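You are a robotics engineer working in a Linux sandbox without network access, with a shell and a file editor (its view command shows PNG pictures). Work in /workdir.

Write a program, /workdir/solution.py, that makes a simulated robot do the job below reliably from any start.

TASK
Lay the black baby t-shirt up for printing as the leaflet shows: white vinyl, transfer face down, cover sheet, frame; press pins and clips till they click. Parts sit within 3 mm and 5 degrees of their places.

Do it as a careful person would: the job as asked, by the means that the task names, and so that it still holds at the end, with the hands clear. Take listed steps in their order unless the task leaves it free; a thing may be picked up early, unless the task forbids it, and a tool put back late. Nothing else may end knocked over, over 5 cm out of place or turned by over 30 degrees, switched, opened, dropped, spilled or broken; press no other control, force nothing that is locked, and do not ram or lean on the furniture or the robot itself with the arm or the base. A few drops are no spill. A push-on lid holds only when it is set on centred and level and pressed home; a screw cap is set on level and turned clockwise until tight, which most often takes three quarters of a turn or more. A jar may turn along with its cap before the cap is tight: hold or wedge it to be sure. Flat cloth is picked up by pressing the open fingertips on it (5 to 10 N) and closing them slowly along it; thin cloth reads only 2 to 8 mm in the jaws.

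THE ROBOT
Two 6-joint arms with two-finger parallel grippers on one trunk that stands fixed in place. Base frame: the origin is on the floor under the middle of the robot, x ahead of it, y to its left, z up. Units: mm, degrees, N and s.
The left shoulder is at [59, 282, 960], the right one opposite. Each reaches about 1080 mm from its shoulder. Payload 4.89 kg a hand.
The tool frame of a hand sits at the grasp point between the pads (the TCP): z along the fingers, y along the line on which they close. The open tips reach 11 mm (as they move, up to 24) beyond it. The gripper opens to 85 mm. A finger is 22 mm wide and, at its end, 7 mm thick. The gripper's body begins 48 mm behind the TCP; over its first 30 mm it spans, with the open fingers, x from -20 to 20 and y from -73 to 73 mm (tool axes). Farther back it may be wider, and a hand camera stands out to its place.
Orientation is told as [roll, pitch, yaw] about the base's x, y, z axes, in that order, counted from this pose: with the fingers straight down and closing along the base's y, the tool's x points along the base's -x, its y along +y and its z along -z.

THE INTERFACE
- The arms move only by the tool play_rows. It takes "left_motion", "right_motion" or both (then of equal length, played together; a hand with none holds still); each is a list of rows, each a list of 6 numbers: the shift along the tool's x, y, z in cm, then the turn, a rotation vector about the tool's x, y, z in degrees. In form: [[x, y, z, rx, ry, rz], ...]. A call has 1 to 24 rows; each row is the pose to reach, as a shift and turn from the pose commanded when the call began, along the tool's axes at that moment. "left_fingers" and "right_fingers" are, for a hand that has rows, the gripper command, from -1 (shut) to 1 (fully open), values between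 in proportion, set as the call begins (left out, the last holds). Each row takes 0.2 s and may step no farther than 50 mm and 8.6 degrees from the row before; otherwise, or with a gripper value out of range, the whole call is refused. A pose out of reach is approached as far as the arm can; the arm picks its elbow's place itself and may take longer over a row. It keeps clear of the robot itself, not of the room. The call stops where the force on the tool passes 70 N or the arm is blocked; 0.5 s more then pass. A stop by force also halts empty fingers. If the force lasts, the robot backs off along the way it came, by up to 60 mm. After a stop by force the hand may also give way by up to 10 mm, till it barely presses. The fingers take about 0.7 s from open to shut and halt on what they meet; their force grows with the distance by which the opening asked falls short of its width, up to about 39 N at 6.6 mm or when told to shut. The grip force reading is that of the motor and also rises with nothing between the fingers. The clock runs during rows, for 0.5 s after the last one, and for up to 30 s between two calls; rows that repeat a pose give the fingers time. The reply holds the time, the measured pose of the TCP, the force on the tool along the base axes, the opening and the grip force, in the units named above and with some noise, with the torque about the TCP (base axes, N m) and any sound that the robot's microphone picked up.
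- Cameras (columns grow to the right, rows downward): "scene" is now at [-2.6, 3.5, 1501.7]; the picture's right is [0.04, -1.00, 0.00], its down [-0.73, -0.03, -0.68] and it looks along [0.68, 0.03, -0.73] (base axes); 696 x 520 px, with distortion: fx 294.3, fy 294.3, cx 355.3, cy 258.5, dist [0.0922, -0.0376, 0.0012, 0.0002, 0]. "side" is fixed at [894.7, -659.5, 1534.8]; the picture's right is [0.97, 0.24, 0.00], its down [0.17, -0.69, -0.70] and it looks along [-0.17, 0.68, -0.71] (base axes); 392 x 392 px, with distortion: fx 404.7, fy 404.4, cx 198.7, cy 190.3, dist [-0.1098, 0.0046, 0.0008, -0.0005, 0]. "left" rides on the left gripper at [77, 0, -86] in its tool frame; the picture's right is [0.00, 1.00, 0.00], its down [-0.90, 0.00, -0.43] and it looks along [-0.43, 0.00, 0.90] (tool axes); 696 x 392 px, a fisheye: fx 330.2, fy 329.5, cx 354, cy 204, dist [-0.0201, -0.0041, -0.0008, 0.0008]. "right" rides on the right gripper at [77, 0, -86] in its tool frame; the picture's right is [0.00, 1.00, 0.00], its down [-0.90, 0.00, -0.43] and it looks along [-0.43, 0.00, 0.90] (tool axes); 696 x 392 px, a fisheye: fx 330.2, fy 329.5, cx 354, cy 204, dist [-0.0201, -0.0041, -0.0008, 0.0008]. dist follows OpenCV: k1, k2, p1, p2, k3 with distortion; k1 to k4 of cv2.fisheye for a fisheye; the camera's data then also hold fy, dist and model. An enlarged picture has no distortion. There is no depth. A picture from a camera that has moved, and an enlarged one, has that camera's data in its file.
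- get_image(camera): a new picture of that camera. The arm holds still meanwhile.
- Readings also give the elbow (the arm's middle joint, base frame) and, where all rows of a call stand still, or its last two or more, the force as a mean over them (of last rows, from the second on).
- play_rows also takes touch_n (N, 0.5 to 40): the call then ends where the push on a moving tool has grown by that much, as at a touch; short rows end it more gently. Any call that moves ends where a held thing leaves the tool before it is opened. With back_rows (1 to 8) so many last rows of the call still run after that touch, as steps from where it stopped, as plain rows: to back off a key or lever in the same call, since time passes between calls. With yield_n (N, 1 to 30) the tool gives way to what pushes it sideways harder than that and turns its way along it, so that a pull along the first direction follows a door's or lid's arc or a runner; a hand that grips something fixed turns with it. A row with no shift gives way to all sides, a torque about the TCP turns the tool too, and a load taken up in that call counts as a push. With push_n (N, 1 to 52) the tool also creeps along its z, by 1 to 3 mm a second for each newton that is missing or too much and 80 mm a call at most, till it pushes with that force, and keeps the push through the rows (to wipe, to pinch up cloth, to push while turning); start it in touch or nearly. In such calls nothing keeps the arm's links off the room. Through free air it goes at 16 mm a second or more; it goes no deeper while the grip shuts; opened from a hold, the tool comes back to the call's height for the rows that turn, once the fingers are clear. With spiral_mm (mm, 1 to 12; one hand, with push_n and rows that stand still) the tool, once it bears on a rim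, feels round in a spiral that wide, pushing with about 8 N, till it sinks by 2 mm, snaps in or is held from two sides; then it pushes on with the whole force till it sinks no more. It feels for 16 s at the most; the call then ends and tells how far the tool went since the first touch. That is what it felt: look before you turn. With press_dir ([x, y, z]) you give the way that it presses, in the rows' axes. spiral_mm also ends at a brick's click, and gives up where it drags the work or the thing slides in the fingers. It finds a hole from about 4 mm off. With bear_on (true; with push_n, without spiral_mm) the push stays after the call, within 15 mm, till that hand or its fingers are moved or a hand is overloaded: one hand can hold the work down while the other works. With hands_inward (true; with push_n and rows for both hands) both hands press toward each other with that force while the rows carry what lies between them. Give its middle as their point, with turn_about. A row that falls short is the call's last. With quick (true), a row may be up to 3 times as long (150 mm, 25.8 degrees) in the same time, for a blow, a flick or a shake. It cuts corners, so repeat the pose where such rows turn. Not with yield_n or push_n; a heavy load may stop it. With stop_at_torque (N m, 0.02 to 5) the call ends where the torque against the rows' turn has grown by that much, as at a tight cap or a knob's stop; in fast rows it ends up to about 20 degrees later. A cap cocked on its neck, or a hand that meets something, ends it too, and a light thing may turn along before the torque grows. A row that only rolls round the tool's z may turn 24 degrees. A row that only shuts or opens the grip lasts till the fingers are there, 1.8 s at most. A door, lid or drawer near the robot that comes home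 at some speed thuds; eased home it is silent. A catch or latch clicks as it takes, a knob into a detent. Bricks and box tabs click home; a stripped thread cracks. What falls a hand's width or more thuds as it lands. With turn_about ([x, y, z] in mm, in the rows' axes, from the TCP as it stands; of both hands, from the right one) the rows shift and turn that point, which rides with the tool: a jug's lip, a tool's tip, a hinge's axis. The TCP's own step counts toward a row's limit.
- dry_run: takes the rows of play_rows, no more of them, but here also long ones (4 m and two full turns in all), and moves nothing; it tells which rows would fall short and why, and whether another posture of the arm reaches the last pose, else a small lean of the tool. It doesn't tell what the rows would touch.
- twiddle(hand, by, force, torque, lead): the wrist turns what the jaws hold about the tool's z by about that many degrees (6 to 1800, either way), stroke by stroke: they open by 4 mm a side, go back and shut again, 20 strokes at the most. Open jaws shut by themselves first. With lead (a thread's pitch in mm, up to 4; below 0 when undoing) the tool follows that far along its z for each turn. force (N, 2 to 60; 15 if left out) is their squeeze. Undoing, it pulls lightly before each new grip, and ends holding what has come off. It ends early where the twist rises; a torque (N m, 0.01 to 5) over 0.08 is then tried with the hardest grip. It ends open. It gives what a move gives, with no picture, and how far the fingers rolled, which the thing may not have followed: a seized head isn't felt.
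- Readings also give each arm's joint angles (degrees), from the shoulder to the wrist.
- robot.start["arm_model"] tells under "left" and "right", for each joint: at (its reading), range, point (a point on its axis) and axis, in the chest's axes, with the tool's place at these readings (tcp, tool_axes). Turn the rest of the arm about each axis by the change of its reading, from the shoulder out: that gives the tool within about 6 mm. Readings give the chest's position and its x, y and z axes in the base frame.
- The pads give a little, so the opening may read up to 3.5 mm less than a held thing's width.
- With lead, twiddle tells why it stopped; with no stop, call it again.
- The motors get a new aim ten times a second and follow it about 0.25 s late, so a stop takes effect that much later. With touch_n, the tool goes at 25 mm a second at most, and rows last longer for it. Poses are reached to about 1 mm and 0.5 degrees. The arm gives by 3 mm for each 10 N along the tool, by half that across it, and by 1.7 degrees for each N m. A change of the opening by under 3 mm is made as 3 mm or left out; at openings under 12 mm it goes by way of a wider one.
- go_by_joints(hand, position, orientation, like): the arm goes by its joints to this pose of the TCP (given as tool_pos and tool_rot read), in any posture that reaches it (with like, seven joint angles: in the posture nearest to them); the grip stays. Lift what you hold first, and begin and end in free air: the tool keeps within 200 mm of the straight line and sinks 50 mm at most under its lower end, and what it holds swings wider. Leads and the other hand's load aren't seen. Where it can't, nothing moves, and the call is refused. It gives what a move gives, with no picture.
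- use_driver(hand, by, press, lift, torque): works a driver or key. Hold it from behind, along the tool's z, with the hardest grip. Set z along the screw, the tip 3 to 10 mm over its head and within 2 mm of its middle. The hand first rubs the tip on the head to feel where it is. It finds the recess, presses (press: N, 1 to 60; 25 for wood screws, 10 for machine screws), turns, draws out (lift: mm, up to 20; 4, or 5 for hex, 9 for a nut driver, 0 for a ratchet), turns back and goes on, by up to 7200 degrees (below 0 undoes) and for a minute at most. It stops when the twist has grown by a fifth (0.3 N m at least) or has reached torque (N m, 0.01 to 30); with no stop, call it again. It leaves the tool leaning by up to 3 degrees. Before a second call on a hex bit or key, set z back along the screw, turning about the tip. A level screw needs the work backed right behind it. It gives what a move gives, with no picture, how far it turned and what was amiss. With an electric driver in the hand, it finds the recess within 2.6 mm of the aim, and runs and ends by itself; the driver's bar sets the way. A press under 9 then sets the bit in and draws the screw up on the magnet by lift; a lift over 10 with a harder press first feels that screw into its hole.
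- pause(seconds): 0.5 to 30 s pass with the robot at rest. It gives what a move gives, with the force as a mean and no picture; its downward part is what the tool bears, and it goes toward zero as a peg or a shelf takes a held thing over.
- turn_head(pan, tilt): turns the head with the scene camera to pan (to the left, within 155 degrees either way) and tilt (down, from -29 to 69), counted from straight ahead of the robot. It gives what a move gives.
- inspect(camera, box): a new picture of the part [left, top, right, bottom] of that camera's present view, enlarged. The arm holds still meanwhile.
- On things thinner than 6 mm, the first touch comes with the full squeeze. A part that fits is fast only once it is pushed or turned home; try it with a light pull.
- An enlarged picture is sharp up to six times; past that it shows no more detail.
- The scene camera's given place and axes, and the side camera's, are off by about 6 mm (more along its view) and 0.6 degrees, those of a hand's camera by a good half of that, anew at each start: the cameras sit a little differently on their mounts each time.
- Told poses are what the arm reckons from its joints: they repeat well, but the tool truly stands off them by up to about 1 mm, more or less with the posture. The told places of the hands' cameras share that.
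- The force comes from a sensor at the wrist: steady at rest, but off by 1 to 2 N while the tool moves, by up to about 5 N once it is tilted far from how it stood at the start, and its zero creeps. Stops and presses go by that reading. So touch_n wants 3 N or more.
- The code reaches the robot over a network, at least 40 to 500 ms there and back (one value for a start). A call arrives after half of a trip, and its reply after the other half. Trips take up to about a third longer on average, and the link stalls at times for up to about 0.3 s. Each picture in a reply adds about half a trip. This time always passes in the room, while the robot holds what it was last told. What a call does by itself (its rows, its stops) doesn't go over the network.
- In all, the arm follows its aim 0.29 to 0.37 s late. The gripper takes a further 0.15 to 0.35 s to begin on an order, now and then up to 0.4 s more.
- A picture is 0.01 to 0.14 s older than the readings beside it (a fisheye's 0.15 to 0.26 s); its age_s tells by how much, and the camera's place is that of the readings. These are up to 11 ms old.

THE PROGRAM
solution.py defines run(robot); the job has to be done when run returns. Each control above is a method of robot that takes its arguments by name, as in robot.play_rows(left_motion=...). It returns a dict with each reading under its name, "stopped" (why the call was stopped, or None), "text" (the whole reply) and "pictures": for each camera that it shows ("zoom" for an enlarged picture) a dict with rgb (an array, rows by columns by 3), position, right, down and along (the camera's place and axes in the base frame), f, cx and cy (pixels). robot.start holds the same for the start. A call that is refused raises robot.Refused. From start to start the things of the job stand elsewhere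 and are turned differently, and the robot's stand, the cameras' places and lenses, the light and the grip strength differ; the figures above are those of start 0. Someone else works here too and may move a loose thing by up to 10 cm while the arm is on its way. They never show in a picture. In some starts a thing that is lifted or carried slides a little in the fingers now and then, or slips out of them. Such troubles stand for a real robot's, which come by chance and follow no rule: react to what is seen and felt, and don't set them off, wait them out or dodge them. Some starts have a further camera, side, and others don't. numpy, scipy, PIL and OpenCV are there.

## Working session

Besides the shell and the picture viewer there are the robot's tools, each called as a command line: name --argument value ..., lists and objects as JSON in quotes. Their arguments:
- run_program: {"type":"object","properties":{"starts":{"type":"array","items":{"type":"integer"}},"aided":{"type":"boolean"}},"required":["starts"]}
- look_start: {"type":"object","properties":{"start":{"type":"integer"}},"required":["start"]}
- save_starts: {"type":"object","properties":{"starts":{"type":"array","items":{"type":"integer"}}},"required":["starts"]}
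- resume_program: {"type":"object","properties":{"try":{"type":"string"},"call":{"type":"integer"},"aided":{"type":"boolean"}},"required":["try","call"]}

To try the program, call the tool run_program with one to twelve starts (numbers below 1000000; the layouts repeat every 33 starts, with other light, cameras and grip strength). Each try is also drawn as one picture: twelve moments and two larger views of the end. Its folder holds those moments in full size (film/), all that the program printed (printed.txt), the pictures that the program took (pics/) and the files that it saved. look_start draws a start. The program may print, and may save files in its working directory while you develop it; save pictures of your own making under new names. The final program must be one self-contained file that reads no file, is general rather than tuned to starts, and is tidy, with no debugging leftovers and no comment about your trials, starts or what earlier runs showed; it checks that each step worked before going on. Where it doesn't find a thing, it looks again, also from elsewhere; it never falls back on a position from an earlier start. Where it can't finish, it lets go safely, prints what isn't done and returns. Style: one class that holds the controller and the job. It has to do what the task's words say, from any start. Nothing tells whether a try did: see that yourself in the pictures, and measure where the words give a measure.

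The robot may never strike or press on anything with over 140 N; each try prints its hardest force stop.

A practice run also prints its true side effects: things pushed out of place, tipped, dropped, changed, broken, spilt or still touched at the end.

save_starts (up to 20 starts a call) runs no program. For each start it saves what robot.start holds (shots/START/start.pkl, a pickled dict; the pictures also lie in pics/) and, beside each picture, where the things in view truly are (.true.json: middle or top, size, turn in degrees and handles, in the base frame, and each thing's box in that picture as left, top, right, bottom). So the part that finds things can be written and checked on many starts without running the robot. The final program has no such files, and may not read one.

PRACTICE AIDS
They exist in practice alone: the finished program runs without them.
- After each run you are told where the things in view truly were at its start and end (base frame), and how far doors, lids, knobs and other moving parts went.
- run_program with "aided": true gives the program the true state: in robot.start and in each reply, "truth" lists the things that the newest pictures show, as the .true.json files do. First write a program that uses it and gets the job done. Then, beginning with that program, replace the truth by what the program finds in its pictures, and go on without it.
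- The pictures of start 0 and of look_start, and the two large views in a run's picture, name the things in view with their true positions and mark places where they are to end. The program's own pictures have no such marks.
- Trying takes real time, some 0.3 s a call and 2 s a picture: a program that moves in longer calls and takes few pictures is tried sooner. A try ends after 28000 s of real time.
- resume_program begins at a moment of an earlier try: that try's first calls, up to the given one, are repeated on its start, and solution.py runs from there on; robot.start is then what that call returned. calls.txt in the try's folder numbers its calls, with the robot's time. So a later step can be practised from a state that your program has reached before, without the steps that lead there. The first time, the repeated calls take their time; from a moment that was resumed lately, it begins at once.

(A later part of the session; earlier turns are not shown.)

```bash
cd /workdir; cat src/00_head.py src/10*.py
```

```text
"""Lay a baby t-shirt up on its printing platen, step by step as the leaflet shows.

Lengths are in mm and angles in degrees; a pose is a 4 x 4 matrix. The platen's own frame lies on
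its top face midway between the two pin holes, with y toward the collar end. Each flat part's frame
lies on its underside, so that it coincides with the platen's in plan once the part is laid.
"""
import collections
import contextlib
import functools
import itertools
import re

import cv2
import numpy as np
from scipy.spatial import cKDTree
from scipy.spatial.transform import Rotation


class LayUp:
    """Controller and job."""

    # ---- The robot.
    HANDS = ("left", "right")
    SIDE = {"left": 1, "right": -1}
    DOWN = np.diag([-1.0, 1.0, -1.0, 1.0])
    LENS = np.array([[0, -0.9026, -0.4305, 77], [1, 0, 0, 0], [0, -0.4305, 0.9026, -86], [0, 0, 0, 1]])
    SHOULDER = (60.0, 420.0, 960.0)
    UPPER_ARM, FOREARM, WRIST_ASIDE, WRIST_AHEAD, WRIST_TO_TCP = 425.0, 392.0, 134.0, 100.0, 242.0
    STRETCH_LIMIT, ROLL_LIMIT = 811.0, 168.0

    # ---- The workplace: boxes (x0, x1, y0, y1, z0, z1) about the middle of the work table's top.
    TABLE_HEIGHT = 720.0
    TABLE_FROM_PLATEN = (0.0, 108.0, 0.0, 90.0)
    TABLE_HALF = (300.0, 349.0)
    CUPBOARD = [(-305, 320, 347, 1100, 147, 186), (-295, 320, 358, 1100, -720, 150)]
    NEIGHBOURS = [(5, 135, 385, 500, 180, 214), (165, 260, 405, 535, 180, 410),
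                  (-85, 320, -1100, -349, -30, 22), (-20, 230, -620, -408, 20, 140),
                  (305, 400, -1100, 1100, -720, 900)]
    LEAFLET = dict(foot=166.0, y=(-322.0, 102.0), lean=20.0, length=310.0)

    # ---- The platen and the parts.
    PLATEN_HEIGHT = 22.0
    PLATEN = (-102, 102, -70, 106)
    PIN_HOLES = ((-73.0, 0.0), (73.0, 0.0))
    POSTS = ((-92.0, -43.0), (92.0, -43.0), (-92.0, 43.0), (92.0, 43.0))
    POST_TOP, PIN_TOP = 36.0, 36.0
    PIN_LENGTH, PIN_STUB = 47.0, 11.0
    CLIP_RADIUS, CLIP_HEIGHT = 8.0, 18.0
    # plates: (x0, x1, y0, y1); holes: (x, y, r); tabs: (x, y, turn, width, gauge, top); seat: over the platen.
    FLAT = {
        "pad": dict(plates=((-62, 62, -57, 93), (26, 52, 93, 106)), thick=4.0, holes=(),
                    tabs=((39, 104.5, 0, 26, 3.0, 23.5),), seat=1.2),
        "shirt": dict(plates=((-62, 62, -56.5, 93.5), (-84, 84, -15.5, 15.5), (-18, 18, 93.5, 114)), thick=2.5,
                      holes=((-73, 0, 4.5), (73, 0, 4.5)), tabs=((0, 112.5, 0, 36, 3.0, 30),), seat=7.5),
        "vinyl": dict(plates=((-83, 83, -48, 48), (-59, -31, -68, -48)), thick=0.8,
                      holes=((-73, 0, 4.6), (73, 0, 4.6)), tabs=((-45, -67.4, 0, 28, 1.2, 19),), seat=20.0),
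        "transfer": dict(plates=((-83, 83, -48, 48), (-14, 14, -68, -48)), thick=0.8,
                         holes=((-73, 0, 4.6), (73, 0, 4.6)), tabs=((0, -67.4, 0, 28, 1.2, 19),), seat=21.0),
        "cover": dict(plates=((-83, 83, -48, 48), (31, 59, -68, -48)), thick=0.8,
                      holes=((-73, 0, 4.6), (73, 0, 4.6)), tabs=((45, -67.4, 0, 28, 1.2, 19),), seat=22.0),
        "frame": dict(plates=((-101, -80, -52, 52), (80, 101, -52, 52), (-80, 80, -52, -36), (-80, 80, 36, 52)),
                      thick=2.0, holes=tuple((x, y, 3.4) for x, y in POSTS),
                      tabs=((-99.5, 0, 90, 30, 3.0, 23), (99.5, 0, 90, 30, 3.0, 23)), seat=23.0),
    }
    PAD_SQUASH = 0.165  # by this share the soft pad shortens between the fingers
    CLOTH = (-56, 56, -50, 79, 0, 12)
    PARTS = ("pad", "pin 1", "pin 2", "shirt", "vinyl", "transfer", "cover", "frame",
             "clip 1", "clip 2", "clip 3", "clip 4")
    # Round parts, as (height, radius) from the lower end.
    ROUND = {"pin": ((0, 4), (11, 4), (11, 6.5), (16, 6.5), (16, 4), (43.5, 4), (47, 1.7)),
             "clip": ((0, 8), (16.3, 8), (18, 6.4))}
    PIN_PATCHES = ((-1, (-29, 29, -9, 9)), (0, (-25, 25, -6, 6)), (1, (-23, 23, -3.5, 3.5)))
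    BLOCK, BLOCK_HOLES = (-40, 40, -18, 18, 0, 14), ((-22.0, 0, 4.7), (22.0, 0, 4.7))
    CLIP_SEAT = 27.0
    HOVER, LOW_LIFT, DRAG_STEP = 50.0, 28.0, 90.0
    MARGINS = (1.2, 0.2)  # the room that the fingers are given: as a rule, and where nothing else will do
    SEARCH = ((0, 0), (1.6, 0), (-1.6, 0), (0, 1.6), (0, -1.6))
    # A hold: the tool's pose in the thing's frame, the opening to come with and the width held.
    Hold = collections.namedtuple("Hold", "cost hand grip opening width")
    # A move: "lay" a part in its place, "shift" it on the table or "drag" it; out clears the platen first.
    Move = collections.namedtuple("Move", "how hold goal out")
    # Tones are log(red / green), log(blue / green) and log brightness; COLOURS are less the table's.
    WOOD = (0.25, -0.42, 4.8)
    COLOURS = {"table": (0.0, 0.0, 0.0), "table in half shade": (0.02, 0.0, -0.25), "table in shade": (0.02, 0.0, -0.5),
               "red": (0.72, -0.04, -0.45), "shirt": (-0.17, 0.33, -1.25), "platen": (-0.18, 0.35, -0.5),
               "vinyl": (-0.33, 0.42, 0.15), "transfer": (-0.16, 0.29, 0.42), "frame": (-0.68, 0.8, -0.6),
               "cover": (0.23, -0.2, -0.48), "cover in glare": (0.15, -0.03, -0.28)}

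    class Setback(Exception):
        """A step went wrong and may be tried again."""

    class Astray(Setback):
        """A setback after which the parts have to be sought anew."""

    def __init__(self, robot):
        self.robot = robot
        self.state = dict(robot.start)
        self.lenses = {hand: {key: robot.start["pictures"][hand][key] for key in ("f", "cx", "cy")}
                       for hand in self.HANDS}
        self.lens_error = {hand: np.eye(4) for hand in (*self.HANDS, "scene")}
        self.wood = {}
        self.platen = {}
        self.table = None
        self.furniture = None
        self.things = {}
        self.laid = []
        self.held = None
        self.heard = ""
        self.failed = []
        self.upset = None
        self.measured = None
        self.lost_track = True
        self.margin = self.MARGINS[0]

    # ------------------------------------------------------------------ poses

    @staticmethod
    def pose(shift=(0, 0, 0), turn=(0, 0, 0)):
        """The pose with this position and rotation vector."""
        result = np.eye(4)
        result[:3, :3] = cv2.Rodrigues(np.radians(np.asarray(turn, float)))[0]
        result[:3, 3] = shift
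        return result

    @classmethod
    def level(cls, x, y, z, yaw=0.0):
        return cls.pose((x, y, z), (0, 0, yaw))

    @staticmethod
    def apply(pose, points):
        return np.asarray(points, float) @ pose[:3, :3].T + pose[:3, 3]

    @staticmethod
    def shifted(pose, shift):
        """The pose moved along the base axes."""
        result = pose.copy()
        result[:3, 3] += shift
        return result

    @classmethod
    def raised(cls, pose, height):
        return cls.shifted(pose, (0, 0, height))

    @staticmethod
    def twist(pose):
        """Position and rotation vector of a pose, as six numbers."""
        return np.r_[pose[:3, 3], Rotation.from_matrix(pose[:3, :3]).as_rotvec(degrees=True)]

    @staticmethod
    def yaw_of(pose):
        return np.degrees(np.arctan2(pose[1, 0] - pose[0, 1], pose[0, 0] + pose[1, 1]))

    @staticmethod
    def tilt_of(pose):
        return np.degrees(np.arccos(np.clip(pose[2, 2], -1, 1)))

    @classmethod
    def tool_pose(cls, tips, yaw, lean=0.0, roll=0.0, opening=0.0):
        """The tool pose with the fingertips at a point; lean > 0 lifts the camera's side."""
        result = cls.level(*tips, yaw) @ cls.pose(turn=(roll, lean, 0)) @ cls.DOWN
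        return result @ cls.pose((0, 0, -cls.tip_reach(opening)))

    @staticmethod
    def tip_reach(opening):
        """How far the fingertips stand beyond the TCP."""
        return np.sqrt(57.5 ** 2 - (opening / 2 - 5.7) ** 2) - 33.0

    @classmethod
    def blend(cls, start, end, long_way=False, step=12.0):
        """Poses from start (left out) to end; the yaw and the lean within it change evenly."""
        parts = []
        for pose in (start, end):
            upright = pose @ cls.DOWN
            yaw = cls.yaw_of(upright)
            parts.append((yaw, cls.twist(cls.level(0, 0, 0, -yaw) @ upright)[3:]))
        (yaw, lean), (end_yaw, end_lean) = parts
        turn = (end_yaw - yaw + 180) % 360 - 180
        if long_way:
            turn -= 360 * np.sign(turn)
        shift = end[:3, 3] - start[:3, 3]
        angle = abs(turn) + np.linalg.norm(end_lean - lean)
        count = int(max(1, np.ceil(np.linalg.norm(shift) / step), np.ceil(angle * 3 / step)))
        share = np.arange(1, count + 1)[:, None] / count
        turns = (Rotation.from_rotvec((yaw + turn * share) * [0, 0, 1], degrees=True)
                 * Rotation.from_rotvec(lean + (end_lean - lean) * share, degrees=True))
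        poses = np.tile(np.eye(4), (count, 1, 1))
        poses[:, :3, :3] = turns.as_matrix() @ cls.DOWN[:3, :3]
        poses[:, :3, 3] = start[:3, 3] + shift * share
        return poses
```

```bash
cd /workdir; cat src/20_body.py src/30_move.py
```

```text
    # ------------------------------------------------------------------ the robot's body and the room

    def arm(self, hand, poses):
        """The arm's posture at tool poses: its spare stretch, its wrist's roll and bend, and its joints' places."""
        side = self.SIDE[hand]
        base = np.multiply(self.SHOULDER, (1, side, 1))
        along = poses[:, :3, 2]
        wrist = poses[:, :3, 3] - self.WRIST_TO_TCP * along
        to_wrist = wrist - base
        spread = np.maximum(np.hypot(to_wrist[:, 0], to_wrist[:, 1]), self.WRIST_ASIDE)
        pan = np.arctan2(to_wrist[:, 1], to_wrist[:, 0]) + side * np.arcsin(self.WRIST_ASIDE / spread)
        out = np.stack([np.cos(pan), np.sin(pan), 0 * pan], 1)
        across = np.cross([0, 0, 1.0], out)
        ahead = np.cross(along, across)
        bend = np.linalg.norm(ahead, axis=1)
        ahead /= np.maximum(bend, 1e-9)[:, None]
        knuckle = wrist - self.WRIST_AHEAD * ahead
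        far, high = np.sum((knuckle - base) * out, 1), knuckle[:, 2] - base[2]
        stretch = np.hypot(far, high)
        cosine = (self.UPPER_ARM ** 2 + stretch ** 2 - self.FOREARM ** 2) / (2 * self.UPPER_ARM * stretch)
        rise = np.arctan2(high, far) + np.arccos(np.clip(cosine, -1, 1))
        elbow = base + self.UPPER_ARM * (np.cos(rise)[:, None] * out + np.sin(rise)[:, None] * [0, 0, 1])
        roll = np.degrees(np.arctan2(-np.sum(poses[:, :3, 1] * ahead, 1), -np.sum(poses[:, :3, 0] * ahead, 1)))
        return self.STRETCH_LIMIT - stretch, roll, bend, (base, elbow, knuckle, wrist, -side * across)

    def links(self, hand, poses):
        """Balls (x, y, z, r) along the arm's links at tool poses."""
        base, elbow, knuckle, wrist, inward = self.arm(hand, poses)[3]
        along = poses[:, :3, 2]
        links = [((base + elbow) / 2 + 138 * inward, elbow + 138 * inward, 3, 58),
                 (elbow + 138 * inward, elbow - 10 * inward, 3, 62),
                 (elbow + 7 * inward, knuckle - 127 * inward, 11, 62),
                 (knuckle - 147 * inward, knuckle - 90 * inward, 3, 62),
                 (knuckle - 90 * inward, knuckle, 3, 50),
                 (knuckle, wrist + 0.1 * (wrist - knuckle), 4, 48),
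                 (wrist - 20 * along, wrist + 90 * along, 5, 45)]
        return np.stack([np.c_[a + (b - a) * share, np.full(len(a), radius)]
                         for a, b, count, radius in links for share in np.linspace(0, 1, count)], 1)

    def reach(self, hand, poses):
        """Spare stretch at each pose; below 0 where the arm can't take it."""
        spare, roll, bend, _ = self.arm(hand, np.asarray(poses))
        return np.where((np.abs(roll) > self.ROLL_LIMIT) | (bend < 0.4) | (spare > 560), -100.0, spare)

    @classmethod
    @functools.cache
    def gripper(cls, opening):
        """Balls (x, y, z, r) that fill the gripper, in the tool frame."""
        half, tip = opening / 2, cls.tip_reach(opening)
        crank = np.array([57 + 5 * opening / 85, -65 - 24 * opening / 85])
        balls = []
        for s in (-1, 1):
            balls += [(x, s * (half + y), tip - 1, 1) for x in (-10, 0, 10) for y in (1, 6.5)]
            balls += [(x, s * (half + 3.8), tip - z, 3.8) for x in (-7.4, 0, 7.4) for z in range(4, 38, 5)]
            balls += [(x, s * (half + 8), tip - z, 4.5) for x in (-4, 4) for z in range(11, 40, 7)]
            balls += [(x, s * (half + y), tip - z, 8) for x in (-7, 7) for y, z in ((8, 44), (17, 48))]
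            for share in np.linspace(0, 1, 5):
                y, z = np.array([half + 25.5, tip - 51]) * (1 - share) + crank * share
                balls += [(x, s * y, z, 8.5) for x in (-8, 8)]
                y, z = np.array([half + 7.5, tip - 54]) * (1 - share) + np.array([13, -72]) * share
                balls += [(x, s * y, z, 7.5) for x in (-12.5, 0, 12.5)]
            balls += [(0, s * 20, -72, 23), (0, s * 45, -78, 12)]
        balls += [(0, 0, z, 39) for z in (-98, -116, -134)]
        balls += [(81, 0, -94, 22), (58, 0, -108, 9)]
        balls += [(-40, y, z, 15) for y in (-6, 6) for z in (-80, -98)]
        return np.array(balls, float)

    @staticmethod
    def solids(pose, boxes, rounding=0.0):
        """Rows of (turn 9, middle 3, half size 3, rounding in plan) for boxes given in a pose's frame."""
        boxes = np.asarray(boxes, float).reshape(-1, 3, 2)
        middles = boxes.mean(2) @ pose[:3, :3].T + pose[:3, 3]
        turns = np.tile(pose[:3, :3].ravel(), (len(boxes), 1))
        return np.c_[turns, middles, np.ptp(boxes, axis=2) / 2, np.full(len(boxes), rounding)]

    @classmethod
    def rod(cls, pose, x, y, radius, bottom, top):
        return cls.solids(pose, [(x - radius, x + radius, y - radius, y + radius, bottom, top)], radius)

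    @staticmethod
    def gaps(balls, solids):
        """Distance from each ball (any leading shape) to the nearest solid."""
        flat = balls.reshape(-1, 4)
        nearest = np.full(len(flat), 200.0)
        low, high = flat[:, :3].min(0) - 100, flat[:, :3].max(0) + 100
        for row in solids:
            turn, middle, half, rounding = row[:9].reshape(3, 3), row[9:12], row[12:15], row[15]
            extent = np.abs(turn) @ half
            if np.any(middle + extent < low) or np.any(middle - extent > high):
                continue
            q = np.abs((flat[:, :3] - middle) @ turn) - half
            qx, qy = q[:, 0] + rounding, q[:, 1] + rounding
            plan = np.hypot(np.maximum(qx, 0), np.maximum(qy, 0)) + np.minimum(np.maximum(qx, qy), 0) - rounding
            gap = np.hypot(np.maximum(plan, 0), np.maximum(q[:, 2], 0)) + np.minimum(np.maximum(plan, q[:, 2]), 0)
            nearest = np.minimum(nearest, gap - flat[:, 3])
        return nearest.reshape(balls.shape[:-1])

    @staticmethod
    def carried(poses, balls):
        """Balls given in the tool frame, at each of the poses."""
        points = np.einsum("nij,kj->nki", poses[:, :3, :3], balls[:, :3]) + poses[:, None, :3, 3]
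        return np.dstack([points, np.tile(balls[:, 3], (len(poses), 1))])

    def set_table(self, table):
        """Places the furniture round the work table."""
        self.table = table
        leaf = self.LEAFLET
        foot = table @ self.pose((leaf["foot"], 0, 0), (0, leaf["lean"], 0))
        self.furniture = np.vstack([self.solids(table, self.CUPBOARD + self.NEIGHBOURS),
                                    self.solids(foot, [(0, 150, *leaf["y"], 0, leaf["length"])])])

    @staticmethod
    def kind(name):
        return name.split()[0]

    def shape(self, name, pose):
        """The solids of one thing. A pin's or clip's frame has z along it, from its lower end."""
        kind = self.kind(name)
        if kind == "pin":
            return np.vstack([self.rod(pose, 0, 0, 4, 0, self.PIN_LENGTH),
                              self.rod(pose, 0, 0, 6.5, self.PIN_STUB, self.PIN_STUB + 5)])
        if kind == "clip":
            return self.rod(pose, 0, 0, self.CLIP_RADIUS, 0, self.CLIP_HEIGHT)
        if kind == "block":
            return self.solids(pose, [self.BLOCK])
        if kind == "platen":
            return np.vstack([self.solids(pose, [(*self.PLATEN, -self.PLATEN_HEIGHT, 0)])]
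                             + [self.rod(pose, x, y, 4.5, 0, self.POST_TOP) for x, y in self.POSTS])
        part = self.FLAT[kind]
        rows = [self.solids(pose, [(*plate, 0, part["thick"]) for plate in part["plates"]]
                            + [self.CLOTH] * (kind == "shirt"))]
        for x, y, turn, width, gauge, top in part["tabs"]:
            rows.append(self.solids(pose @ self.level(x, y, 0, turn),
                                    [(-width / 2, width / 2, -gauge / 2, gauge / 2, 0, top)]))
        return np.vstack(rows)

    def clutter(self, *without):
        """The solids of everything on the table but the named things."""
        rows = [self.shape(name, pose) for name, pose in self.things.items() if name not in without]
        return np.vstack(rows + [np.zeros((0, 16))])

    def filling(self, name, step=10.0):
        """Small balls over the faces of a thing, in its own frame."""
        balls = []
        for row in self.shape(name, np.eye(4)):
            half, rounding = row[12:15], row[15]
            inner = half - [rounding, rounding, min(rounding, half[2])]
            grid = np.meshgrid(*[np.linspace(-h, h, int(np.ceil(2 * h / step)) + 1) for h in inner])
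            points = np.stack(grid, -1).reshape(-1, 3) @ row[:9].reshape(3, 3).T + row[9:12]
            balls.append(np.c_[points, np.full(len(points), rounding)])
        return np.vstack(balls)

    def room(self, hand, poses, opening, clutter=None, load=None):
        """Least gap at each pose between arm, gripper or load and the room; below 0 if out of reach."""
        poses = np.asarray(poses)
        result = np.where(self.reach(hand, poses) < 0, -100.0, 100.0)
        able = result > 0
        if self.furniture is None or not able.any():
            return result
        hand_balls = self.gripper(opening)
        balls = self.carried(poses[able], hand_balls if load is None else np.vstack([hand_balls, load]))
        links = self.links(hand, poses[able])
        top = self.table[2, 3]
        bulky = np.flatnonzero(hand_balls[:, 3] > 5)
        least = [self.gaps(balls, self.furniture).min(1) - 2,
                 self.gaps(links, self.furniture).min(1) - 6,
                 (links[..., 2] - links[..., 3]).min(1) - top - 70,
                 (balls[:, bulky, 2] - balls[:, bulky, 3]).min(1) - top - 4]
        if clutter is not None:
            least.append(self.gaps(balls, clutter).min(1))
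        result[able] = np.min(least, axis=0)
        return result

    # ------------------------------------------------------------------ moving

    def tool(self, hand):
        """The measured pose of a hand."""
        result = np.eye(4)
        result[:3, :3] = Rotation.from_euler("xyz", self.state[hand + "_tool_rot"], degrees=True).as_matrix()
        result[:3, 3] = self.state[hand + "_tool_pos"]
        return result @ self.DOWN

    def opening(self, hand):
        return max(self.state[hand + "_width"], 0.0)

    def force(self, hand):
        return np.array(self.state[hand + "_wrist_force"])

    def call(self, control, **arguments):
        """Calls one of the robot's controls; a refusal is a setback."""
        try:
            return control(**arguments)
        except self.robot.Refused as refusal:
            raise self.Setback(f"a call was refused: {refusal}") from refusal

    def note(self, reply):
        """Keeps the readings and sounds of a reply."""
        self.state.update(reply)
        self.heard += " " + reply["text"]
        return reply

    def rows(self, hand, poses, opening=None, **options):
        """One call through these poses; returns why it stopped, if it did."""
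        back = np.linalg.inv(self.tool(hand))
        rows = [(self.twist(back @ pose) * [0.1, 0.1, 0.1, 1, 1, 1]).tolist() for pose in poses]
        options[hand + "_motion"] = rows
        if opening is not None:
            options[hand + "_fingers"] = float(np.clip(opening / 42.5 - 1, -1, 1))
        stopped = self.note(self.call(self.robot.play_rows, **options))["stopped"]
        held = self.held
        if held and held["hand"] == hand and ("left the tool" in (stopped or "") or not self.gripping(held["hold"])):
            name, pose, self.held = held["name"], self.tool(hand) @ held["pose"], None
            self.say("dropped at", self.show(pose))
            under = self.level(*pose[:2, 3], self.table[2, 3], self.yaw_of(pose))
            self.things[name] = under @ self.resting(self.kind(name))
            raise self.Setback(f"the {name} left the fingers")
        return stopped

    def set_fingers(self, hand, opening):
        self.rows(hand, [self.tool(hand)], opening)

    def follow(self, hand, path, opening=None):
        """Runs along a finely stepped path, easing in and out; returns why it stopped, if it did."""
        pieces = np.array_split(np.asarray(path), int(np.ceil(len(path) / 36)))
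        for piece in pieces:
            count = len(piece)
            picks = sorted({0, count - 1, max(count - 2, 0), *range(0, count, 2)})
            stopped = self.rows(hand, [piece[i] for i in picks] + [piece[-1]] * 2, opening)
            opening = None
            if stopped:
                return stopped
        return None

    def line(self, hand, goal, opening=None, step=12.0):
        """Moves straight to a pose; returns why it stopped, if it did."""
        return self.follow(hand, self.blend(self.tool(hand), goal, step=step), opening)

    def settle(self, hand, goal, within=0.5):
        """Comes to a nearby pose and corrects what the joints' friction leaves over."""
        for _ in range(4):
            error = self.twist(np.linalg.inv(self.tool(hand)) @ goal)
            aside = np.linalg.norm((goal[:3, 3] - self.tool(hand)[:3, 3]) * [1, 1, 0.5])
            if aside < within and np.linalg.norm(error[3:]) < 0.7 * within:
                return None
            stopped = self.line(hand, goal, step=6.0)
            if stopped:
                return stopped
            within *= 1.2
        return None

    def feel(self, hand, goal, force=4.0, step=1.5):
        """Creeps toward a pose till something is touched; returns why it stopped, if it did."""
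        path = self.blend(self.tool(hand), goal, step=step)
        for piece in np.array_split(path, int(np.ceil(len(path) / 22))):
            stopped = self.rows(hand, list(piece) + [piece[-1]], touch_n=force)
            if stopped:
                return stopped
        return None

    def wiggle(self, hand, goal, force):
        """Creeps down to a pose in small circles, to get past an edge; returns why it stopped, if it did."""
        drop = self.tool(hand)[2, 3] - goal[2, 3]
        turns = np.arange(1, 24) * np.pi / 4
        heights = np.maximum(drop - 0.3 * np.arange(1, 24), 0)
        path = [self.shifted(goal, shift) for shift in np.c_[1.4 * np.cos(turns), 1.4 * np.sin(turns), heights]]
        return self.rows(hand, path + [self.raised(goal, heights[-1])], touch_n=force)

    def load(self, name, pose):
        """Balls that fill a thing at a pose in the tool frame."""
        balls = self.filling(name, 25.0)
        return np.c_[self.apply(pose, balls[:, :3]), balls[:, 3]]

    def route(self, hand, start, goal, opening, load=None, without=()):
        """A free path between two poses that are clear of the table's things, or None."""
        bulk = (opening, self.clutter(*without), load)
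        if self.room(hand, [goal], *bulk)[0] < 0:
            return None
        path = self.open_route(hand, start, goal, bulk)
        if path is None:
            first, last = self.gate(hand, start, bulk), self.gate(hand, goal, bulk)
            path = self.open_route(hand, first, last, bulk)
            if path is not None:
                path = np.concatenate([self.blend(start, first), path, self.blend(last, goal)])
        return path

    def gate(self, hand, pose, bulk):
        """The roomiest pose that a short, straight move from a pose reaches."""
        shifts = np.array([(0, 0, 0), (0, 0, 50)] + [(far * np.cos(angle), far * np.sin(angle), up) for far in (50, 110)
                                                      for angle in np.radians(range(0, 360, 45)) for up in (0, 40)])
        ways = [self.shifted(pose, share * shift) for shift in shifts for share in np.linspace(0, 1, 7)]
        gaps = self.room(hand, ways, *bulk).reshape(len(shifts), -1)
        merits = np.minimum(gaps[:, -1], 35) - 0.03 * np.linalg.norm(shifts, axis=1)
        return self.shifted(pose, shifts[np.where(gaps.min(1) > min(gaps[0, 0] - 1, 6), merits, -np.inf).argmax()])

    def open_route(self, hand, start, goal, bulk):
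        """The first of some plain paths that leaves the hand and its load enough room, or None."""
        def placed(position, turned):
            result = turned.copy()
            result[:3, 3] = position
            return result

        ends = self.room(hand, [start, goal], *bulk)
        here, there = start[:3, 3], goal[:3, 3]
        high = max(here[2], there[2])
        middle = (here + there) / 2
        centre = middle if self.table is None else self.apply(self.table, (-130, 40 * self.SIDE[hand], 0))
        hubs = [(*middle[:2], high), (*centre[:2], high), (*centre[:2], high + 70),
                (*((centre + middle) / 2)[:2], high + 30), (600, 200 * self.SIDE[hand], 1040)]
        plans = [[], [placed(there, start)], [placed(here, goal)]]
        plans += [[placed((*here[:2], z), start), placed((*there[:2], z), goal)] for z in (high, high + 35)]
        plans += [[placed(hub, start), placed(hub, goal)] for hub in hubs]
        for hub in hubs[1:] if bulk[2] is None else ():
            plans.append([placed(hub, self.tool_pose(hub, self.yaw_of(pose @ self.DOWN))) for pose in (start, goal)])
        best = (min(6.0, ends.min() - 1.5), None)
        for stops, long_way in itertools.product(plans, (False, True)):
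            poses = [start, *stops, goal]
            turns = [abs((self.yaw_of(b @ self.DOWN) - self.yaw_of(a @ self.DOWN) + 180) % 360 - 180)
                     for a, b in zip(poses, poses[1:])]
            path = np.concatenate([self.blend(a, b, long_way and i == np.argmax(turns))
                                   for i, (a, b) in enumerate(zip(poses, poses[1:]))])
            spare, roll, _, _ = self.arm(hand, path)
            if np.abs(np.diff(np.r_[self.arm(hand, start[None])[1], roll])).max() > 90 or spare.min() < -3:
                continue
            gap = self.room(hand, path, *bulk)
            astray = np.cumprod(gap <= -100).astype(bool) & (ends[0] <= -100)
            least = gap[~astray].min(initial=100)
            if least > max(best[0], -20):
                best = (least + 1, path)
                if least > min(14.0, ends.min() - 1.5):
                    break
        return best[1]

    def travel(self, hand, goal, opening=None):
        """Takes a hand through free air to a pose, with the other out of its way."""
        if goal[0, 3] > 480:
            self.park(self.HANDS[1 - self.HANDS.index(hand)])
        load = self.load(self.held["name"], self.held["pose"]) if self.held and self.held["hand"] == hand else None
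        for _ in range(3):
            path = self.route(hand, self.tool(hand), goal, max(self.opening(hand), opening or 0.0), load)
            if path is None:
                raise self.Setback(f"there is no free way for the {hand} hand")
            if self.follow(hand, path, opening):
                raise self.Setback(f"the {hand} hand was stopped on its way")
            if np.linalg.norm(self.tool(hand)[:3, 3] - goal[:3, 3]) < 4:
                return
        raise self.Setback(f"the {hand} hand does not get to its place")

    def rise(self, hand, height):
        """Lifts a hand straight up."""
        goal = self.raised(self.tool(hand), height)
        if self.line(hand, goal):
            self.line(hand, goal)

    def park(self, hand):
        """Takes a hand aside, clear of the table and of the other arm."""
        rest = self.tool_pose((420, 400 * self.SIDE[hand], 1040), 0)
        if np.linalg.norm(self.tool(hand)[:3, 3] - rest[:3, 3]) > 20:
            self.travel(hand, rest)
```

```bash
cd /workdir; cat src/60_plan.py
```

```text
    # ------------------------------------------------------------------ planning

    @classmethod
    def resting(cls, posture):
        """A thing's pose on the table, in a level frame there; a pin rests on its collar and its tip."""
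        if posture == "pin":
            return cls.pose((0, 0, 5.8), (0, 95.1, 0)) @ cls.pose((0, 0, -cls.PIN_LENGTH / 2))
        if posture == "clip on its side":
            return cls.pose((-cls.CLIP_HEIGHT / 2, 0, cls.CLIP_RADIUS), (0, 90, 0))
        return cls.pose((0, 0, cls.CLIP_HEIGHT), (180, 0, 0)) if posture == "clip upside down" else np.eye(4)

    @classmethod
    def posture(cls, name, pose):
        """The kind of a thing and, for a clip that isn't upright, how it lies."""
        if cls.kind(name) != "clip" or pose[2, 2] > 0.7:
            return cls.kind(name)
        return "clip on its side" if pose[2, 2] > -0.7 else "clip upside down"

    @classmethod
    def upright_grip(cls, floor, top, yaw, lean, aside=0.0, width=0.0):
        """The tool pose round something upright at the origin, with the fingers' lowest edge at a height."""
        height = floor + 11 * abs(np.sin(np.radians(lean)))
        along = aside - np.tan(np.radians(lean)) * max(top - height, 0) / 2
        return cls.level(0, 0, 0, yaw) @ cls.tool_pose((along, 0, height), 0, lean, opening=width)

    @classmethod
    def lying_grip(cls, station, slope, flip, length=PIN_LENGTH):
        """The tool pose across a lying pin or clip, this far from its foot; slope > 0 leans toward its top."""
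        sine, cosine = np.sin(np.radians(slope)), np.cos(np.radians(slope))
        along = station - length / 2 - 11 * cosine * np.clip(slope / 25, -1, 1)
        return cls.tool_pose((along, 0, 0.8 + 11 * abs(sine)), flip, -slope if flip else slope)

    @classmethod
    def tab_grips(cls, kind, any_way):
        """Grips on a flat part's tabs: by their faces or, if any way will do, by their edges."""
        floor = cls.FLAT[kind]["thick"] + 2.5
        for (x, y, turn, width, gauge, top), flip, lean in itertools.product(
                cls.FLAT[kind]["tabs"], (0, 180), range(-48, 49, 8)):
            tab = cls.level(x, y, 0, turn)
            grip = tab @ cls.upright_grip(floor, top, flip, lean)
            yield abs(lean) / 4 + 2 * (x * grip[0, 0] > 0), grip, 18.0, gauge
            for aside in (0, -4, 4, -8, 8, -9.5, 9.5) if any_way and gauge > 2 else ():
                grip = tab @ cls.upright_grip(floor, top, flip + 90, lean, aside, width)
                yield 8 + abs(lean) / 4 + abs(aside), grip, width + 10.0, width

    @classmethod
    def clip_grips(cls, any_way):
        """Grips round an upright clip: low down or, if any way will do, also near its top."""
        for yaw, lean, aside, floor in itertools.product(range(0, 360, 10), range(-30, 41, 10), (0, -3, 3, -6, 6),
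                                                         (4, 10) if any_way else (4,)):
            if floor + 11 * abs(np.sin(np.radians(lean))) < 14:
                yield (abs(lean) / 2 + 1.5 * abs(aside) + floor - 4,
                       cls.upright_grip(floor, cls.CLIP_HEIGHT, yaw, lean, aside), 26.0, 16.0)

    @classmethod
    def tipping_grips(cls, posture):
        """Slanting grips by which a clip is turned from its side to upright, or from upside down to its side."""
        own = np.linalg.inv(cls.resting("clip on its side"))
        for slope, flip in itertools.product(range(30, 66, 5), (0, 180)):
            grip = cls.lying_grip(22 * np.cos(np.radians(slope)) + 2, slope, flip, cls.CLIP_HEIGHT)
            yield abs(slope - 50) / 3, grip if posture == "clip on its side" else own @ grip, 26.0, 16.0

    @classmethod
    def side_grips(cls):
        """Grips across a lying clip or from end to end, by which it is only moved."""
        for station, slope, flip in itertools.product((5, 9, 13), range(-50, 51, 10), (0, 180)):
            grip = cls.lying_grip(station, slope, flip, cls.CLIP_HEIGHT)
            yield abs(slope) / 5 + abs(station - 9) / 4, grip, 26.0, 16.0
        for lean, flip in itertools.product(range(-30, 41, 10), (90, 270)):
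            grip = cls.upright_grip(0.8, 2 * cls.CLIP_RADIUS, flip, lean, 0, cls.CLIP_HEIGHT)
            yield 2 + abs(lean) / 4, grip, 28.0, 18.0

    @classmethod
    def pin_grips(cls, any_way):
        """Slanting grips by which a pin can be stood up or, if any way will do, also others."""
        if not any_way:
            for station, slope, flip in itertools.product((31, 34, 37, 40), range(30, 61, 5), (0, 180)):
                if station - 22 * np.cos(np.radians(slope)) + 6 * np.sin(np.radians(slope)) > 18:
                    yield abs(station - 34) / 3, cls.lying_grip(station, slope, flip), 20.0, 8.0
            return
        for station, slope, flip in itertools.product(range(-6, 51, 4), range(-50, 51, 10), (0, 180)):
            ends = station - 11 * np.cos(np.radians(slope)) * (np.clip(slope / 25, -1, 1) + np.array([1, -1]))
            if 4 < station + 10 * (slope == 0) and station - 10 * (slope == 0) < 43:
                cost = abs(station - 22) / 4 + abs(slope) / 5
                yield cost, cls.lying_grip(station, slope, flip), 22.0, 13.0
                if (ends[0] > 18 and slope > -15) or (ends[1] < 9.5 and slope < 15):
                    yield cost + 3, cls.lying_grip(station, slope, flip), 13.0, 8.0
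        for station, roll, flip in itertools.product((-6, -2), (-15, 15), (0, 180)):
            tips = (station - cls.PIN_LENGTH / 2, 3.3 * np.tan(np.radians(-roll if flip else roll)), 4.4)
            yield 18, cls.tool_pose(tips, flip, 0, roll), 13.0, 8.0
        yield from cls.endwise_grips()

    @classmethod
    def endwise_grips(cls):
        """Grips on a lying pin from end to end; the nearer an end comes to its pad's edge, the dearer."""
        ends = cls.apply(cls.resting("pin"), [(0, 0, 0), (0, 0, cls.PIN_LENGTH)])
        for skew, aside, lean, flip in itertools.product(range(-20, 21, 4), range(-10, 11), range(-30, 31, 5), (90, 270)):
            grip = cls.upright_grip(0.8, 0, flip + skew, lean, aside, cls.PIN_LENGTH)
            across, _, along = cls.apply(np.linalg.inv(grip), ends).T
            worst, depth = np.abs(across).max(), cls.tip_reach(cls.PIN_LENGTH) - along.max()
            if worst < 10 and depth > 1:
                cost = 10 + abs(skew) / 3 + worst ** 2 / 8 + abs(lean) / 5 + 5 * max(2.9 - depth, 0)
                yield cost, grip, 58.0, cls.PIN_LENGTH

    @classmethod
    @functools.cache
    def grips(cls, posture, any_way):
        """Grips on a resting thing, without a hand, the best first: those by which it can be laid or, if asked, any."""
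        if posture in cls.FLAT:
            found = cls.tab_grips(posture, any_way)
        elif posture in cls.ROUND:
            found = (cls.pin_grips if posture == "pin" else cls.clip_grips)(any_way)
        else:
            found = cls.side_grips() if any_way and posture == "clip on its side" else cls.tipping_grips(posture)
        back = np.linalg.inv(cls.resting(posture))
        return sorted((cls.Hold(cost, None, back @ grip, opening, width) for cost, grip, opening, width in found),
                      key=lambda hold: hold.cost)

    def lifts(self, name, out=(0, 0, 0)):
        """The shifts of the hand as it comes down to a resting thing and as it lifts it."""
        heights = (0, 20, self.HOVER, self.HOVER + 30 * (name in self.FLAT))
        shifts = {(0, 0, height) for height in heights[:3]} | {(*out[:2], height) for height in heights}
        return sorted(shifts, key=lambda shift: shift[2])

    def ease(self, hand, tools, opening, clutter, shifts):
        """A cost for how tight a hand finds these poses, each shifted in all these ways; infinite if too tight."""
        costs = np.full(len(tools), np.inf)
        spare = self.reach(hand, tools)
        index = np.flatnonzero(spare > 6)
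        gap = np.full(len(index), 100.0)
        for shift in shifts:
            if len(index):
                gap = np.minimum(gap, self.room(hand, tools[index] + self.pose(shift) - np.eye(4), opening, clutter))
                index, gap = index[gap > self.margin], gap[gap > self.margin]
        costs[index] = 20 / gap + np.maximum(50 - spare[index], 0) / 8
        return costs

    def holds(self, name, grips, pose, clutter, shifts):
        """Holds that either hand can take with these grips on a thing at a pose, the best first."""
        found = []
        for hand in self.HANDS:
            count = len(found)
            for first in range(0, len(grips), 120):
                for opening in {grip.opening for grip in grips[first:first + 120]}:
                    group = [grip._replace(hand=hand) for grip in grips[first:first + 120] if grip.opening == opening]
                    costs = self.ease(hand, pose @ np.array([hold.grip for hold in group]), opening, clutter, shifts)
                    found += [hold._replace(cost=hold.cost + cost + self.distrust(name, hold))
                              for hold, cost in zip(group, costs) if cost < np.inf]
                if sum(hold.cost < group[-1].cost + 5 for hold in found[count:]) > 25:
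                    break
        return sorted(found, key=lambda hold: hold.cost)

    def distrust(self, name, hold):
        """A cost for the holds like this one that have gone wrong on a thing."""
        return 8.0 * sum(np.abs(failed.grip - hold.grip)[:3, :3].max() < 0.3
                         for other, failed in self.failed if other == name and failed.hand == hold.hand)

    def varied(self, holds, count):
        """The best few of the holds for each hand, none much like another."""
        chosen = {hand: [] for hand in self.HANDS}
        for hold in holds:
            others = chosen[hold.hand]
            if len(others) < count and all(np.abs(hold.grip - other.grip)[:3, :3].max() > 0.2 for other in others):
                others.append(hold)
        return sum(chosen.values(), [])

    def best_holds(self, holds, poses, clutter, shifts):
        """For each of a thing's poses, the least cost of one of the holds there, and which it is."""
        costs = np.array([hold.cost + self.ease(hold.hand, poses @ hold.grip, hold.opening, clutter, shifts)
                          for hold in holds])
        return costs.min(0), costs.argmin(0)

    def reach_costs(self, holds, poses):
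        """The same by the arms' reach alone."""
        spare = np.array([self.reach(hold.hand, poses @ hold.grip) for hold in holds])
        costs = np.where(spare > 6, np.maximum(60 - spare, 0) / 6, np.inf) + [[hold.cost] for hold in holds]
        return costs.min(0)

    def places(self, name):
        """The poses in which a part may end."""
        kind, platen = self.kind(name), self.things["platen"]
        if kind in self.FLAT:
            turns = (0, 180) if kind == "frame" else (0,)
            return np.array([platen @ self.level(0, 0, self.FLAT[kind]["seat"], turn) for turn in turns])
        spots, height = (self.PIN_HOLES, -self.PIN_STUB) if kind == "pin" else (self.POSTS, self.CLIP_SEAT)
        taken = [self.things[other][:2, 3] for other in self.laid if self.kind(other) == kind]
        return np.array([platen @ self.level(x, y, height, turn) for x, y in spots for turn in range(0, 360, 15)
                         if all(np.linalg.norm(self.apply(platen, (x, y, 0))[:2] - other) > 20 for other in taken)])

    def lay_with(self, name, hold, clutter):
        """The hold with the cost of laying the part by it added, and the place that is easiest."""
        goals = self.places(name)
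        tools = goals @ hold.grip
        costs = self.ease(hold.hand, tools, hold.opening, clutter, self.lifts(name))
        costs += np.degrees(np.arccos(np.clip(-tools[:, 2, 2], -1, 1))) / 20
        return hold._replace(cost=hold.cost + costs.min()), goals[costs.argmin()]

    def way_out(self, name, pose, clutter):
        """The level shift that draws a resting thing clear of what overhangs it at the platen, or None."""
        balls = self.carried(pose[None], self.filling(name, 5.0))[0]
        platen = self.things["platen"]
        overhang = np.vstack([self.shape("platen", platen)[:1]]
                             + [self.shape(part, self.things[part]) for part in self.laid])
        overhang[:, 14] = 200
        balls = balls[balls[:, 2] < platen[2, 3] - 6]
        if not len(balls) or self.gaps(balls, overhang).min() > 3:
            return np.zeros(3)
        apart = self.gaps(np.c_[clutter[:, 9:12], np.zeros(len(clutter))], overhang) > 0
        others = np.vstack([self.furniture, clutter[apart]])
        least = min(self.gaps(balls + (0, 0, 2.5, 0), others).min() - 0.5, 1.5)
        ways = [np.array([np.cos(angle), np.sin(angle), 0, 0]) for angle in np.radians(np.arange(0, 360, 15))]
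        for distance in range(2, 70, 2):
            ways = [way for way in ways if self.gaps(balls + distance * way + (0, 0, 2.5, 0), others).min() > least]
            gaps = [self.gaps(balls + distance * way, overhang).min() for way in ways]
            if ways and max(gaps) > 4:
                return distance * ways[np.argmax(gaps)][:3]
        return None

    def takes(self, name, pose, clutter, any_way):
        """The holds by which a resting thing can be lifted, and its way out."""
        out = self.way_out(name, pose, clutter)
        if out is None:
            return [], None
        grips = self.grips(self.posture(name, pose), any_way)
        return self.holds(name, grips, pose, clutter, self.lifts(name, out)), out

    def plan_lay(self, name, pose, clutter):
        """Moves straight to the part's place, the best first."""
        posture = self.posture(name, pose)
        if posture == "clip upside down":
            return []
        holds, out = self.takes(name, pose, clutter, False)
        holds = self.varied(holds, 6) if posture == "clip" else holds[:40]
        moves = [self.Move("lay", *self.lay_with(name, hold, clutter), out) for hold in holds]
        return sorted((move for move in moves if move.hold.cost < np.inf), key=lambda move: move.hold.cost)

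    def free_space(self, name, clutter, keep_clear=None):
        """A function that tells how far a resting thing, at each of many poses, is from all else on the table."""
        step, half = 3.0, np.array(self.TABLE_HALF)
        grid = np.dstack(np.meshgrid(*[np.arange(-h, h + step, step) for h in half], [0.4], indexing="ij"))
        points = self.apply(self.table, grid)
        free = self.gaps(np.dstack([points, np.zeros(points.shape[:2])]), np.vstack([self.furniture, clutter]))
        free = np.minimum(free, (half - np.abs(grid[..., :2])).min(2))
        if keep_clear is not None:
            free = np.minimum(free, cKDTree(keep_clear[:, :2]).query(points[..., :2])[0] - 15)
        balls = self.filling(name, 12.0)
        balls = balls[np.unique(self.apply(self.resting(self.kind(name)), balls[:, :3])[:, :2].round(), axis=0,
                                return_index=True)[1]]

        def clearance(poses):
            at = self.carried(np.linalg.inv(self.table) @ poses, balls)
            cells = np.clip(np.round((at[..., :2] + half) / step).astype(int), 0, np.subtract(free.shape, 1))
            return (free[cells[..., 0], cells[..., 1]] - at[..., 3]).min(1)
        return clearance

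    def plan_shift(self, name, pose, clutter, keep_clear=None):
        """Moves to a free spot on the table from which the part can be laid, the best first."""
        holds, out = self.takes(name, pose, clutter, True)
        return [self.Move("shift", hold, spot, out)
                for hold, spot in self.spots(name, pose, self.varied(holds, 8), clutter, keep_clear)]

    def spots(self, name, pose, holds, clutter, keep_clear=None):
        """Pairs of one of the holds and a free spot where it can set the part down, the best first."""
        kind = self.posture(name, pose).replace("upside down", "on its side")
        onward = self.varied([grip._replace(hand=hand) for grip in self.grips(kind, False) for hand in self.HANDS],
                             4 if kind == "clip" else 30) if holds else []
        if keep_clear is None:
            onward = [self.lay_with(name, hold, clutter)[0] for hold in onward]
            onward = [hold for hold in onward if hold.cost < np.inf]
        if not onward:
            return []
        clearance = self.free_space(name, clutter, keep_clear)
        step, least = (12, 7) if kind in self.FLAT else (25, 16)
        places = np.array(list(itertools.product(*[np.arange(50 - h, h - 49, step) for h in self.TABLE_HALF])))
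        spots, costs = [], []
        for yaw in range(0, 360, 15):
            poses = np.tile(self.level(0, 0, 0, yaw), (len(places), 1, 1))
            poses[:, :2, 3] = places
            poses = self.table @ poses @ self.resting(kind)
            free = clearance(poses)
            spots.append(poses[free > least])
            costs.append(20 * least / np.minimum(free[free > least], 3.5 * least))
        spots = np.concatenate(spots)
        if not len(spots):
            return []
        costs = np.concatenate(costs) + np.linalg.norm(spots[:, :3, 3] - pose[:3, 3], axis=1) / 60
        guess = costs + self.reach_costs(holds, spots) + self.reach_costs(onward, spots)
        order = np.argsort(guess)[:min(np.isfinite(guess).sum(), 1500)]
        options = []
        for first in range(0, len(order), 60):
            index = order[first:first + 60]
            there, which = self.best_holds(holds, spots[index], clutter, self.lifts(name))
            index, which, there = index[there < np.inf], which[there < np.inf], there[there < np.inf]
            if len(index):
                totals = costs[index] + there + self.best_holds(onward, spots[index], clutter, self.lifts(name))[0]
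                options += [option for option in zip(totals, which, index) if option[0] < np.inf]
            if len(options) > 10:
                break
        return [(holds[which], spots[index]) for _, which, index in sorted(options)]

    @classmethod
    @functools.cache
    def presses(cls):
        """Ways to set the fingertips on the shirt's cloth, for dragging it."""
        x0, x1, y0, y1, _, top = cls.CLOTH
        found = []
        for x, y, yaw, lean, opening in itertools.product(
                np.linspace(x0 + 14, x1 - 14, 5), np.linspace(y0 + 14, y1 - 14, 5), range(0, 360, 15),
                range(-48, 49, 12), (0.0, 44.0)):
            grip = cls.level(x, y, 0, yaw) @ cls.upright_grip(top, 0, 0, lean, width=opening)
            tips = cls.apply(cls.level(x, y, 0, yaw), [(0, -opening / 2, 0), (0, opening / 2, 0)])[:, :2]
            if np.all((tips > (x0 + 12, y0 + 12)) & (tips < (x1 - 12, y1 - 12))):
                off_centre = np.hypot(x - (x0 + x1) / 2, y - (y0 + y1) / 2)
                found.append(cls.Hold(abs(lean) / 8 + off_centre / 8 + 5 * (opening == 0), None, grip, opening, 0.0))
        return sorted(found, key=lambda hold: hold.cost)

    def plan_drag(self, name, pose, clutter):
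        """Straight drags of the shirt under the fingertips to where it can be gripped, the best first."""
        if name != "shirt":
            return []
        clearance = self.free_space(name, clutter)
        start = clearance(pose[None])[0]
        lengths, shifts = np.arange(10.0, 300, 10), []
        for heading in np.radians(np.arange(0, 360, 5)):
            way = np.outer(lengths, (np.cos(heading), np.sin(heading), 0))
            free = clearance(np.array([self.shifted(pose, shift) for shift in way]))
            fine = np.cumprod(free >= np.minimum(start - 2.5 + lengths / 30, 8)).astype(bool)
            shifts += [(length / 25 + 40 / np.clip(free[:i + 1], 2, 20).mean(), shift)
                       for i, (length, shift) in enumerate(zip(lengths[fine], way[fine]))]
        if not shifts:
            return []
        goals = np.array([self.shifted(pose, shift) for _, shift in shifts])
        grips = self.varied([grip._replace(hand=hand) for grip in self.grips(name, True) for hand in self.HANDS], 40)
        costs = np.array([cost for cost, _ in shifts])
        guess = costs + self.reach_costs(grips, goals)
        order = np.argsort(guess)[:min(np.isfinite(guess).sum(), 200)]
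        if not len(order):
            return []
        totals = costs[order] + self.best_holds(grips, goals[order], clutter, self.lifts(name))[0]
        with_tab = np.vstack([clutter, self.shape(name, pose)[-1:]])
        presses = self.varied(self.holds(name, self.presses(), pose, with_tab, self.lifts(name)[:3]), 12)
        moves = []
        for index in order[np.argsort(totals)[:min(np.isfinite(totals).sum(), 10)]]:
            shift = shifts[index][1] * min(1.0, self.DRAG_STEP / np.linalg.norm(shifts[index][1]))
            way = [shift / 2, shift, shift + (0, 0, self.HOVER)]
            moves += [self.Move("drag", press, self.shifted(pose, shift), np.zeros(3)) for press in presses
                      if self.ease(press.hand, (pose @ press.grip)[None], press.opening, clutter, way)[0] < np.inf]
            if len(moves) > 5:
                return sorted(moves, key=lambda move: move.hold.cost)
        return moves

    def swept(self, name, pose, move):
        """Balls that fill the room that a move takes up near the table."""
        poses = [self.shifted(pose, share * move.out) for share in np.linspace(0, 1, 12)] + [move.goal]
        tools = np.array([pose, poses[-2], move.goal]) @ move.hold.grip
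        balls = np.vstack([self.carried(np.array(poses), self.filling(name)).reshape(-1, 4),
                           self.carried(tools, self.gripper(move.hold.opening)).reshape(-1, 4)])
        return balls[balls[:, 2] - balls[:, 3] < self.table[2, 3] + 30]

    def carry_height(self, name, goal):
        """How far over its goal a carried thing arrives."""
        if name in self.FLAT:
            return self.table[2, 3] + self.lifts(name)[-1][2] - goal[2, 3]
        if self.kind(name) == "clip":
            return max(self.table[2, 3] + self.HOVER - goal[2, 3], self.POST_TOP - self.CLIP_SEAT + 22)
        return self.HOVER + 10 * (goal[2, 2] > 0.5)

    def passable(self, name, moves):
        """The first of the moves for which there are free ways to the thing and on with it, or None."""
        pose = self.things[name]
        for move in moves[:3] + moves[3::4][:5]:
            hand, grip, opening = move.hold[1:4]
            if self.route(hand, self.tool(hand), self.raised(pose @ grip, self.HOVER), opening) is None:
                continue
            lifted = self.shifted(pose @ grip, self.lifts(name, move.out)[-1])
            over = self.raised(move.goal @ grip, self.carry_height(name, move.goal))
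            load = self.load(name, np.linalg.inv(grip))
            if move.how == "drag" or self.route(hand, lifted, over, move.hold.width, load, (name,)) is not None:
                return move
        return None

    def next_move(self, name):
        """What to move next, and how, to get a part laid: the part itself or a pin or clip in its way."""
        pose = self.things[name]
        if self.posture(name, pose) == "clip upside down":
            turned = [pose @ self.level(0, 0, 0, yaw) for yaw in range(0, 360, 30)]
            counts = [len(self.takes(name, option, self.clutter(name), True)[0]) for option in turned]
            pose = self.things[name] = turned[np.argmax(counts)]
        small = [other for other in self.things
                 if self.kind(other) in self.ROUND and other != name and other not in self.laid]
        for margin, planners in itertools.product(self.MARGINS, ((self.plan_lay, self.plan_shift), (self.plan_drag,))):
            self.margin = margin
            for planner in planners:
                move = self.passable(name, planner(name, pose, self.clutter(name)))
                if move:
                    return name, move
            for planner in planners if small else ():
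                for move in planner(name, pose, self.clutter(name, *small))[:1]:
                    swept = self.swept(name, pose, move)
                    gaps = {other: self.gaps(swept, self.shape(other, self.things[other])).min() for other in small}
                    for other in sorted((other for other in small if gaps[other] < 18), key=gaps.get):
                        shifts = self.plan_shift(other, self.things[other], self.clutter(other), swept)
                        aside = self.passable(other, shifts)
                        if aside:
                            return other, aside
        return name, None

    def hemmed_in(self):
        """The loose clips that no hand could take once the flat parts lie on the platen."""
        stack = [self.shape(name, self.places(name)[0]) for name in self.FLAT]
        stack = np.vstack(stack + [self.shape("platen", self.things["platen"])])
        clips = [name for name, pose in self.things.items() if self.posture(name, pose) == "clip"]
        return [name for name in clips
                if not any(hold.cost < 30 for hold in self.holds(name, self.grips("clip", False), self.things[name],
                                                                 stack, self.lifts(name)))]
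```

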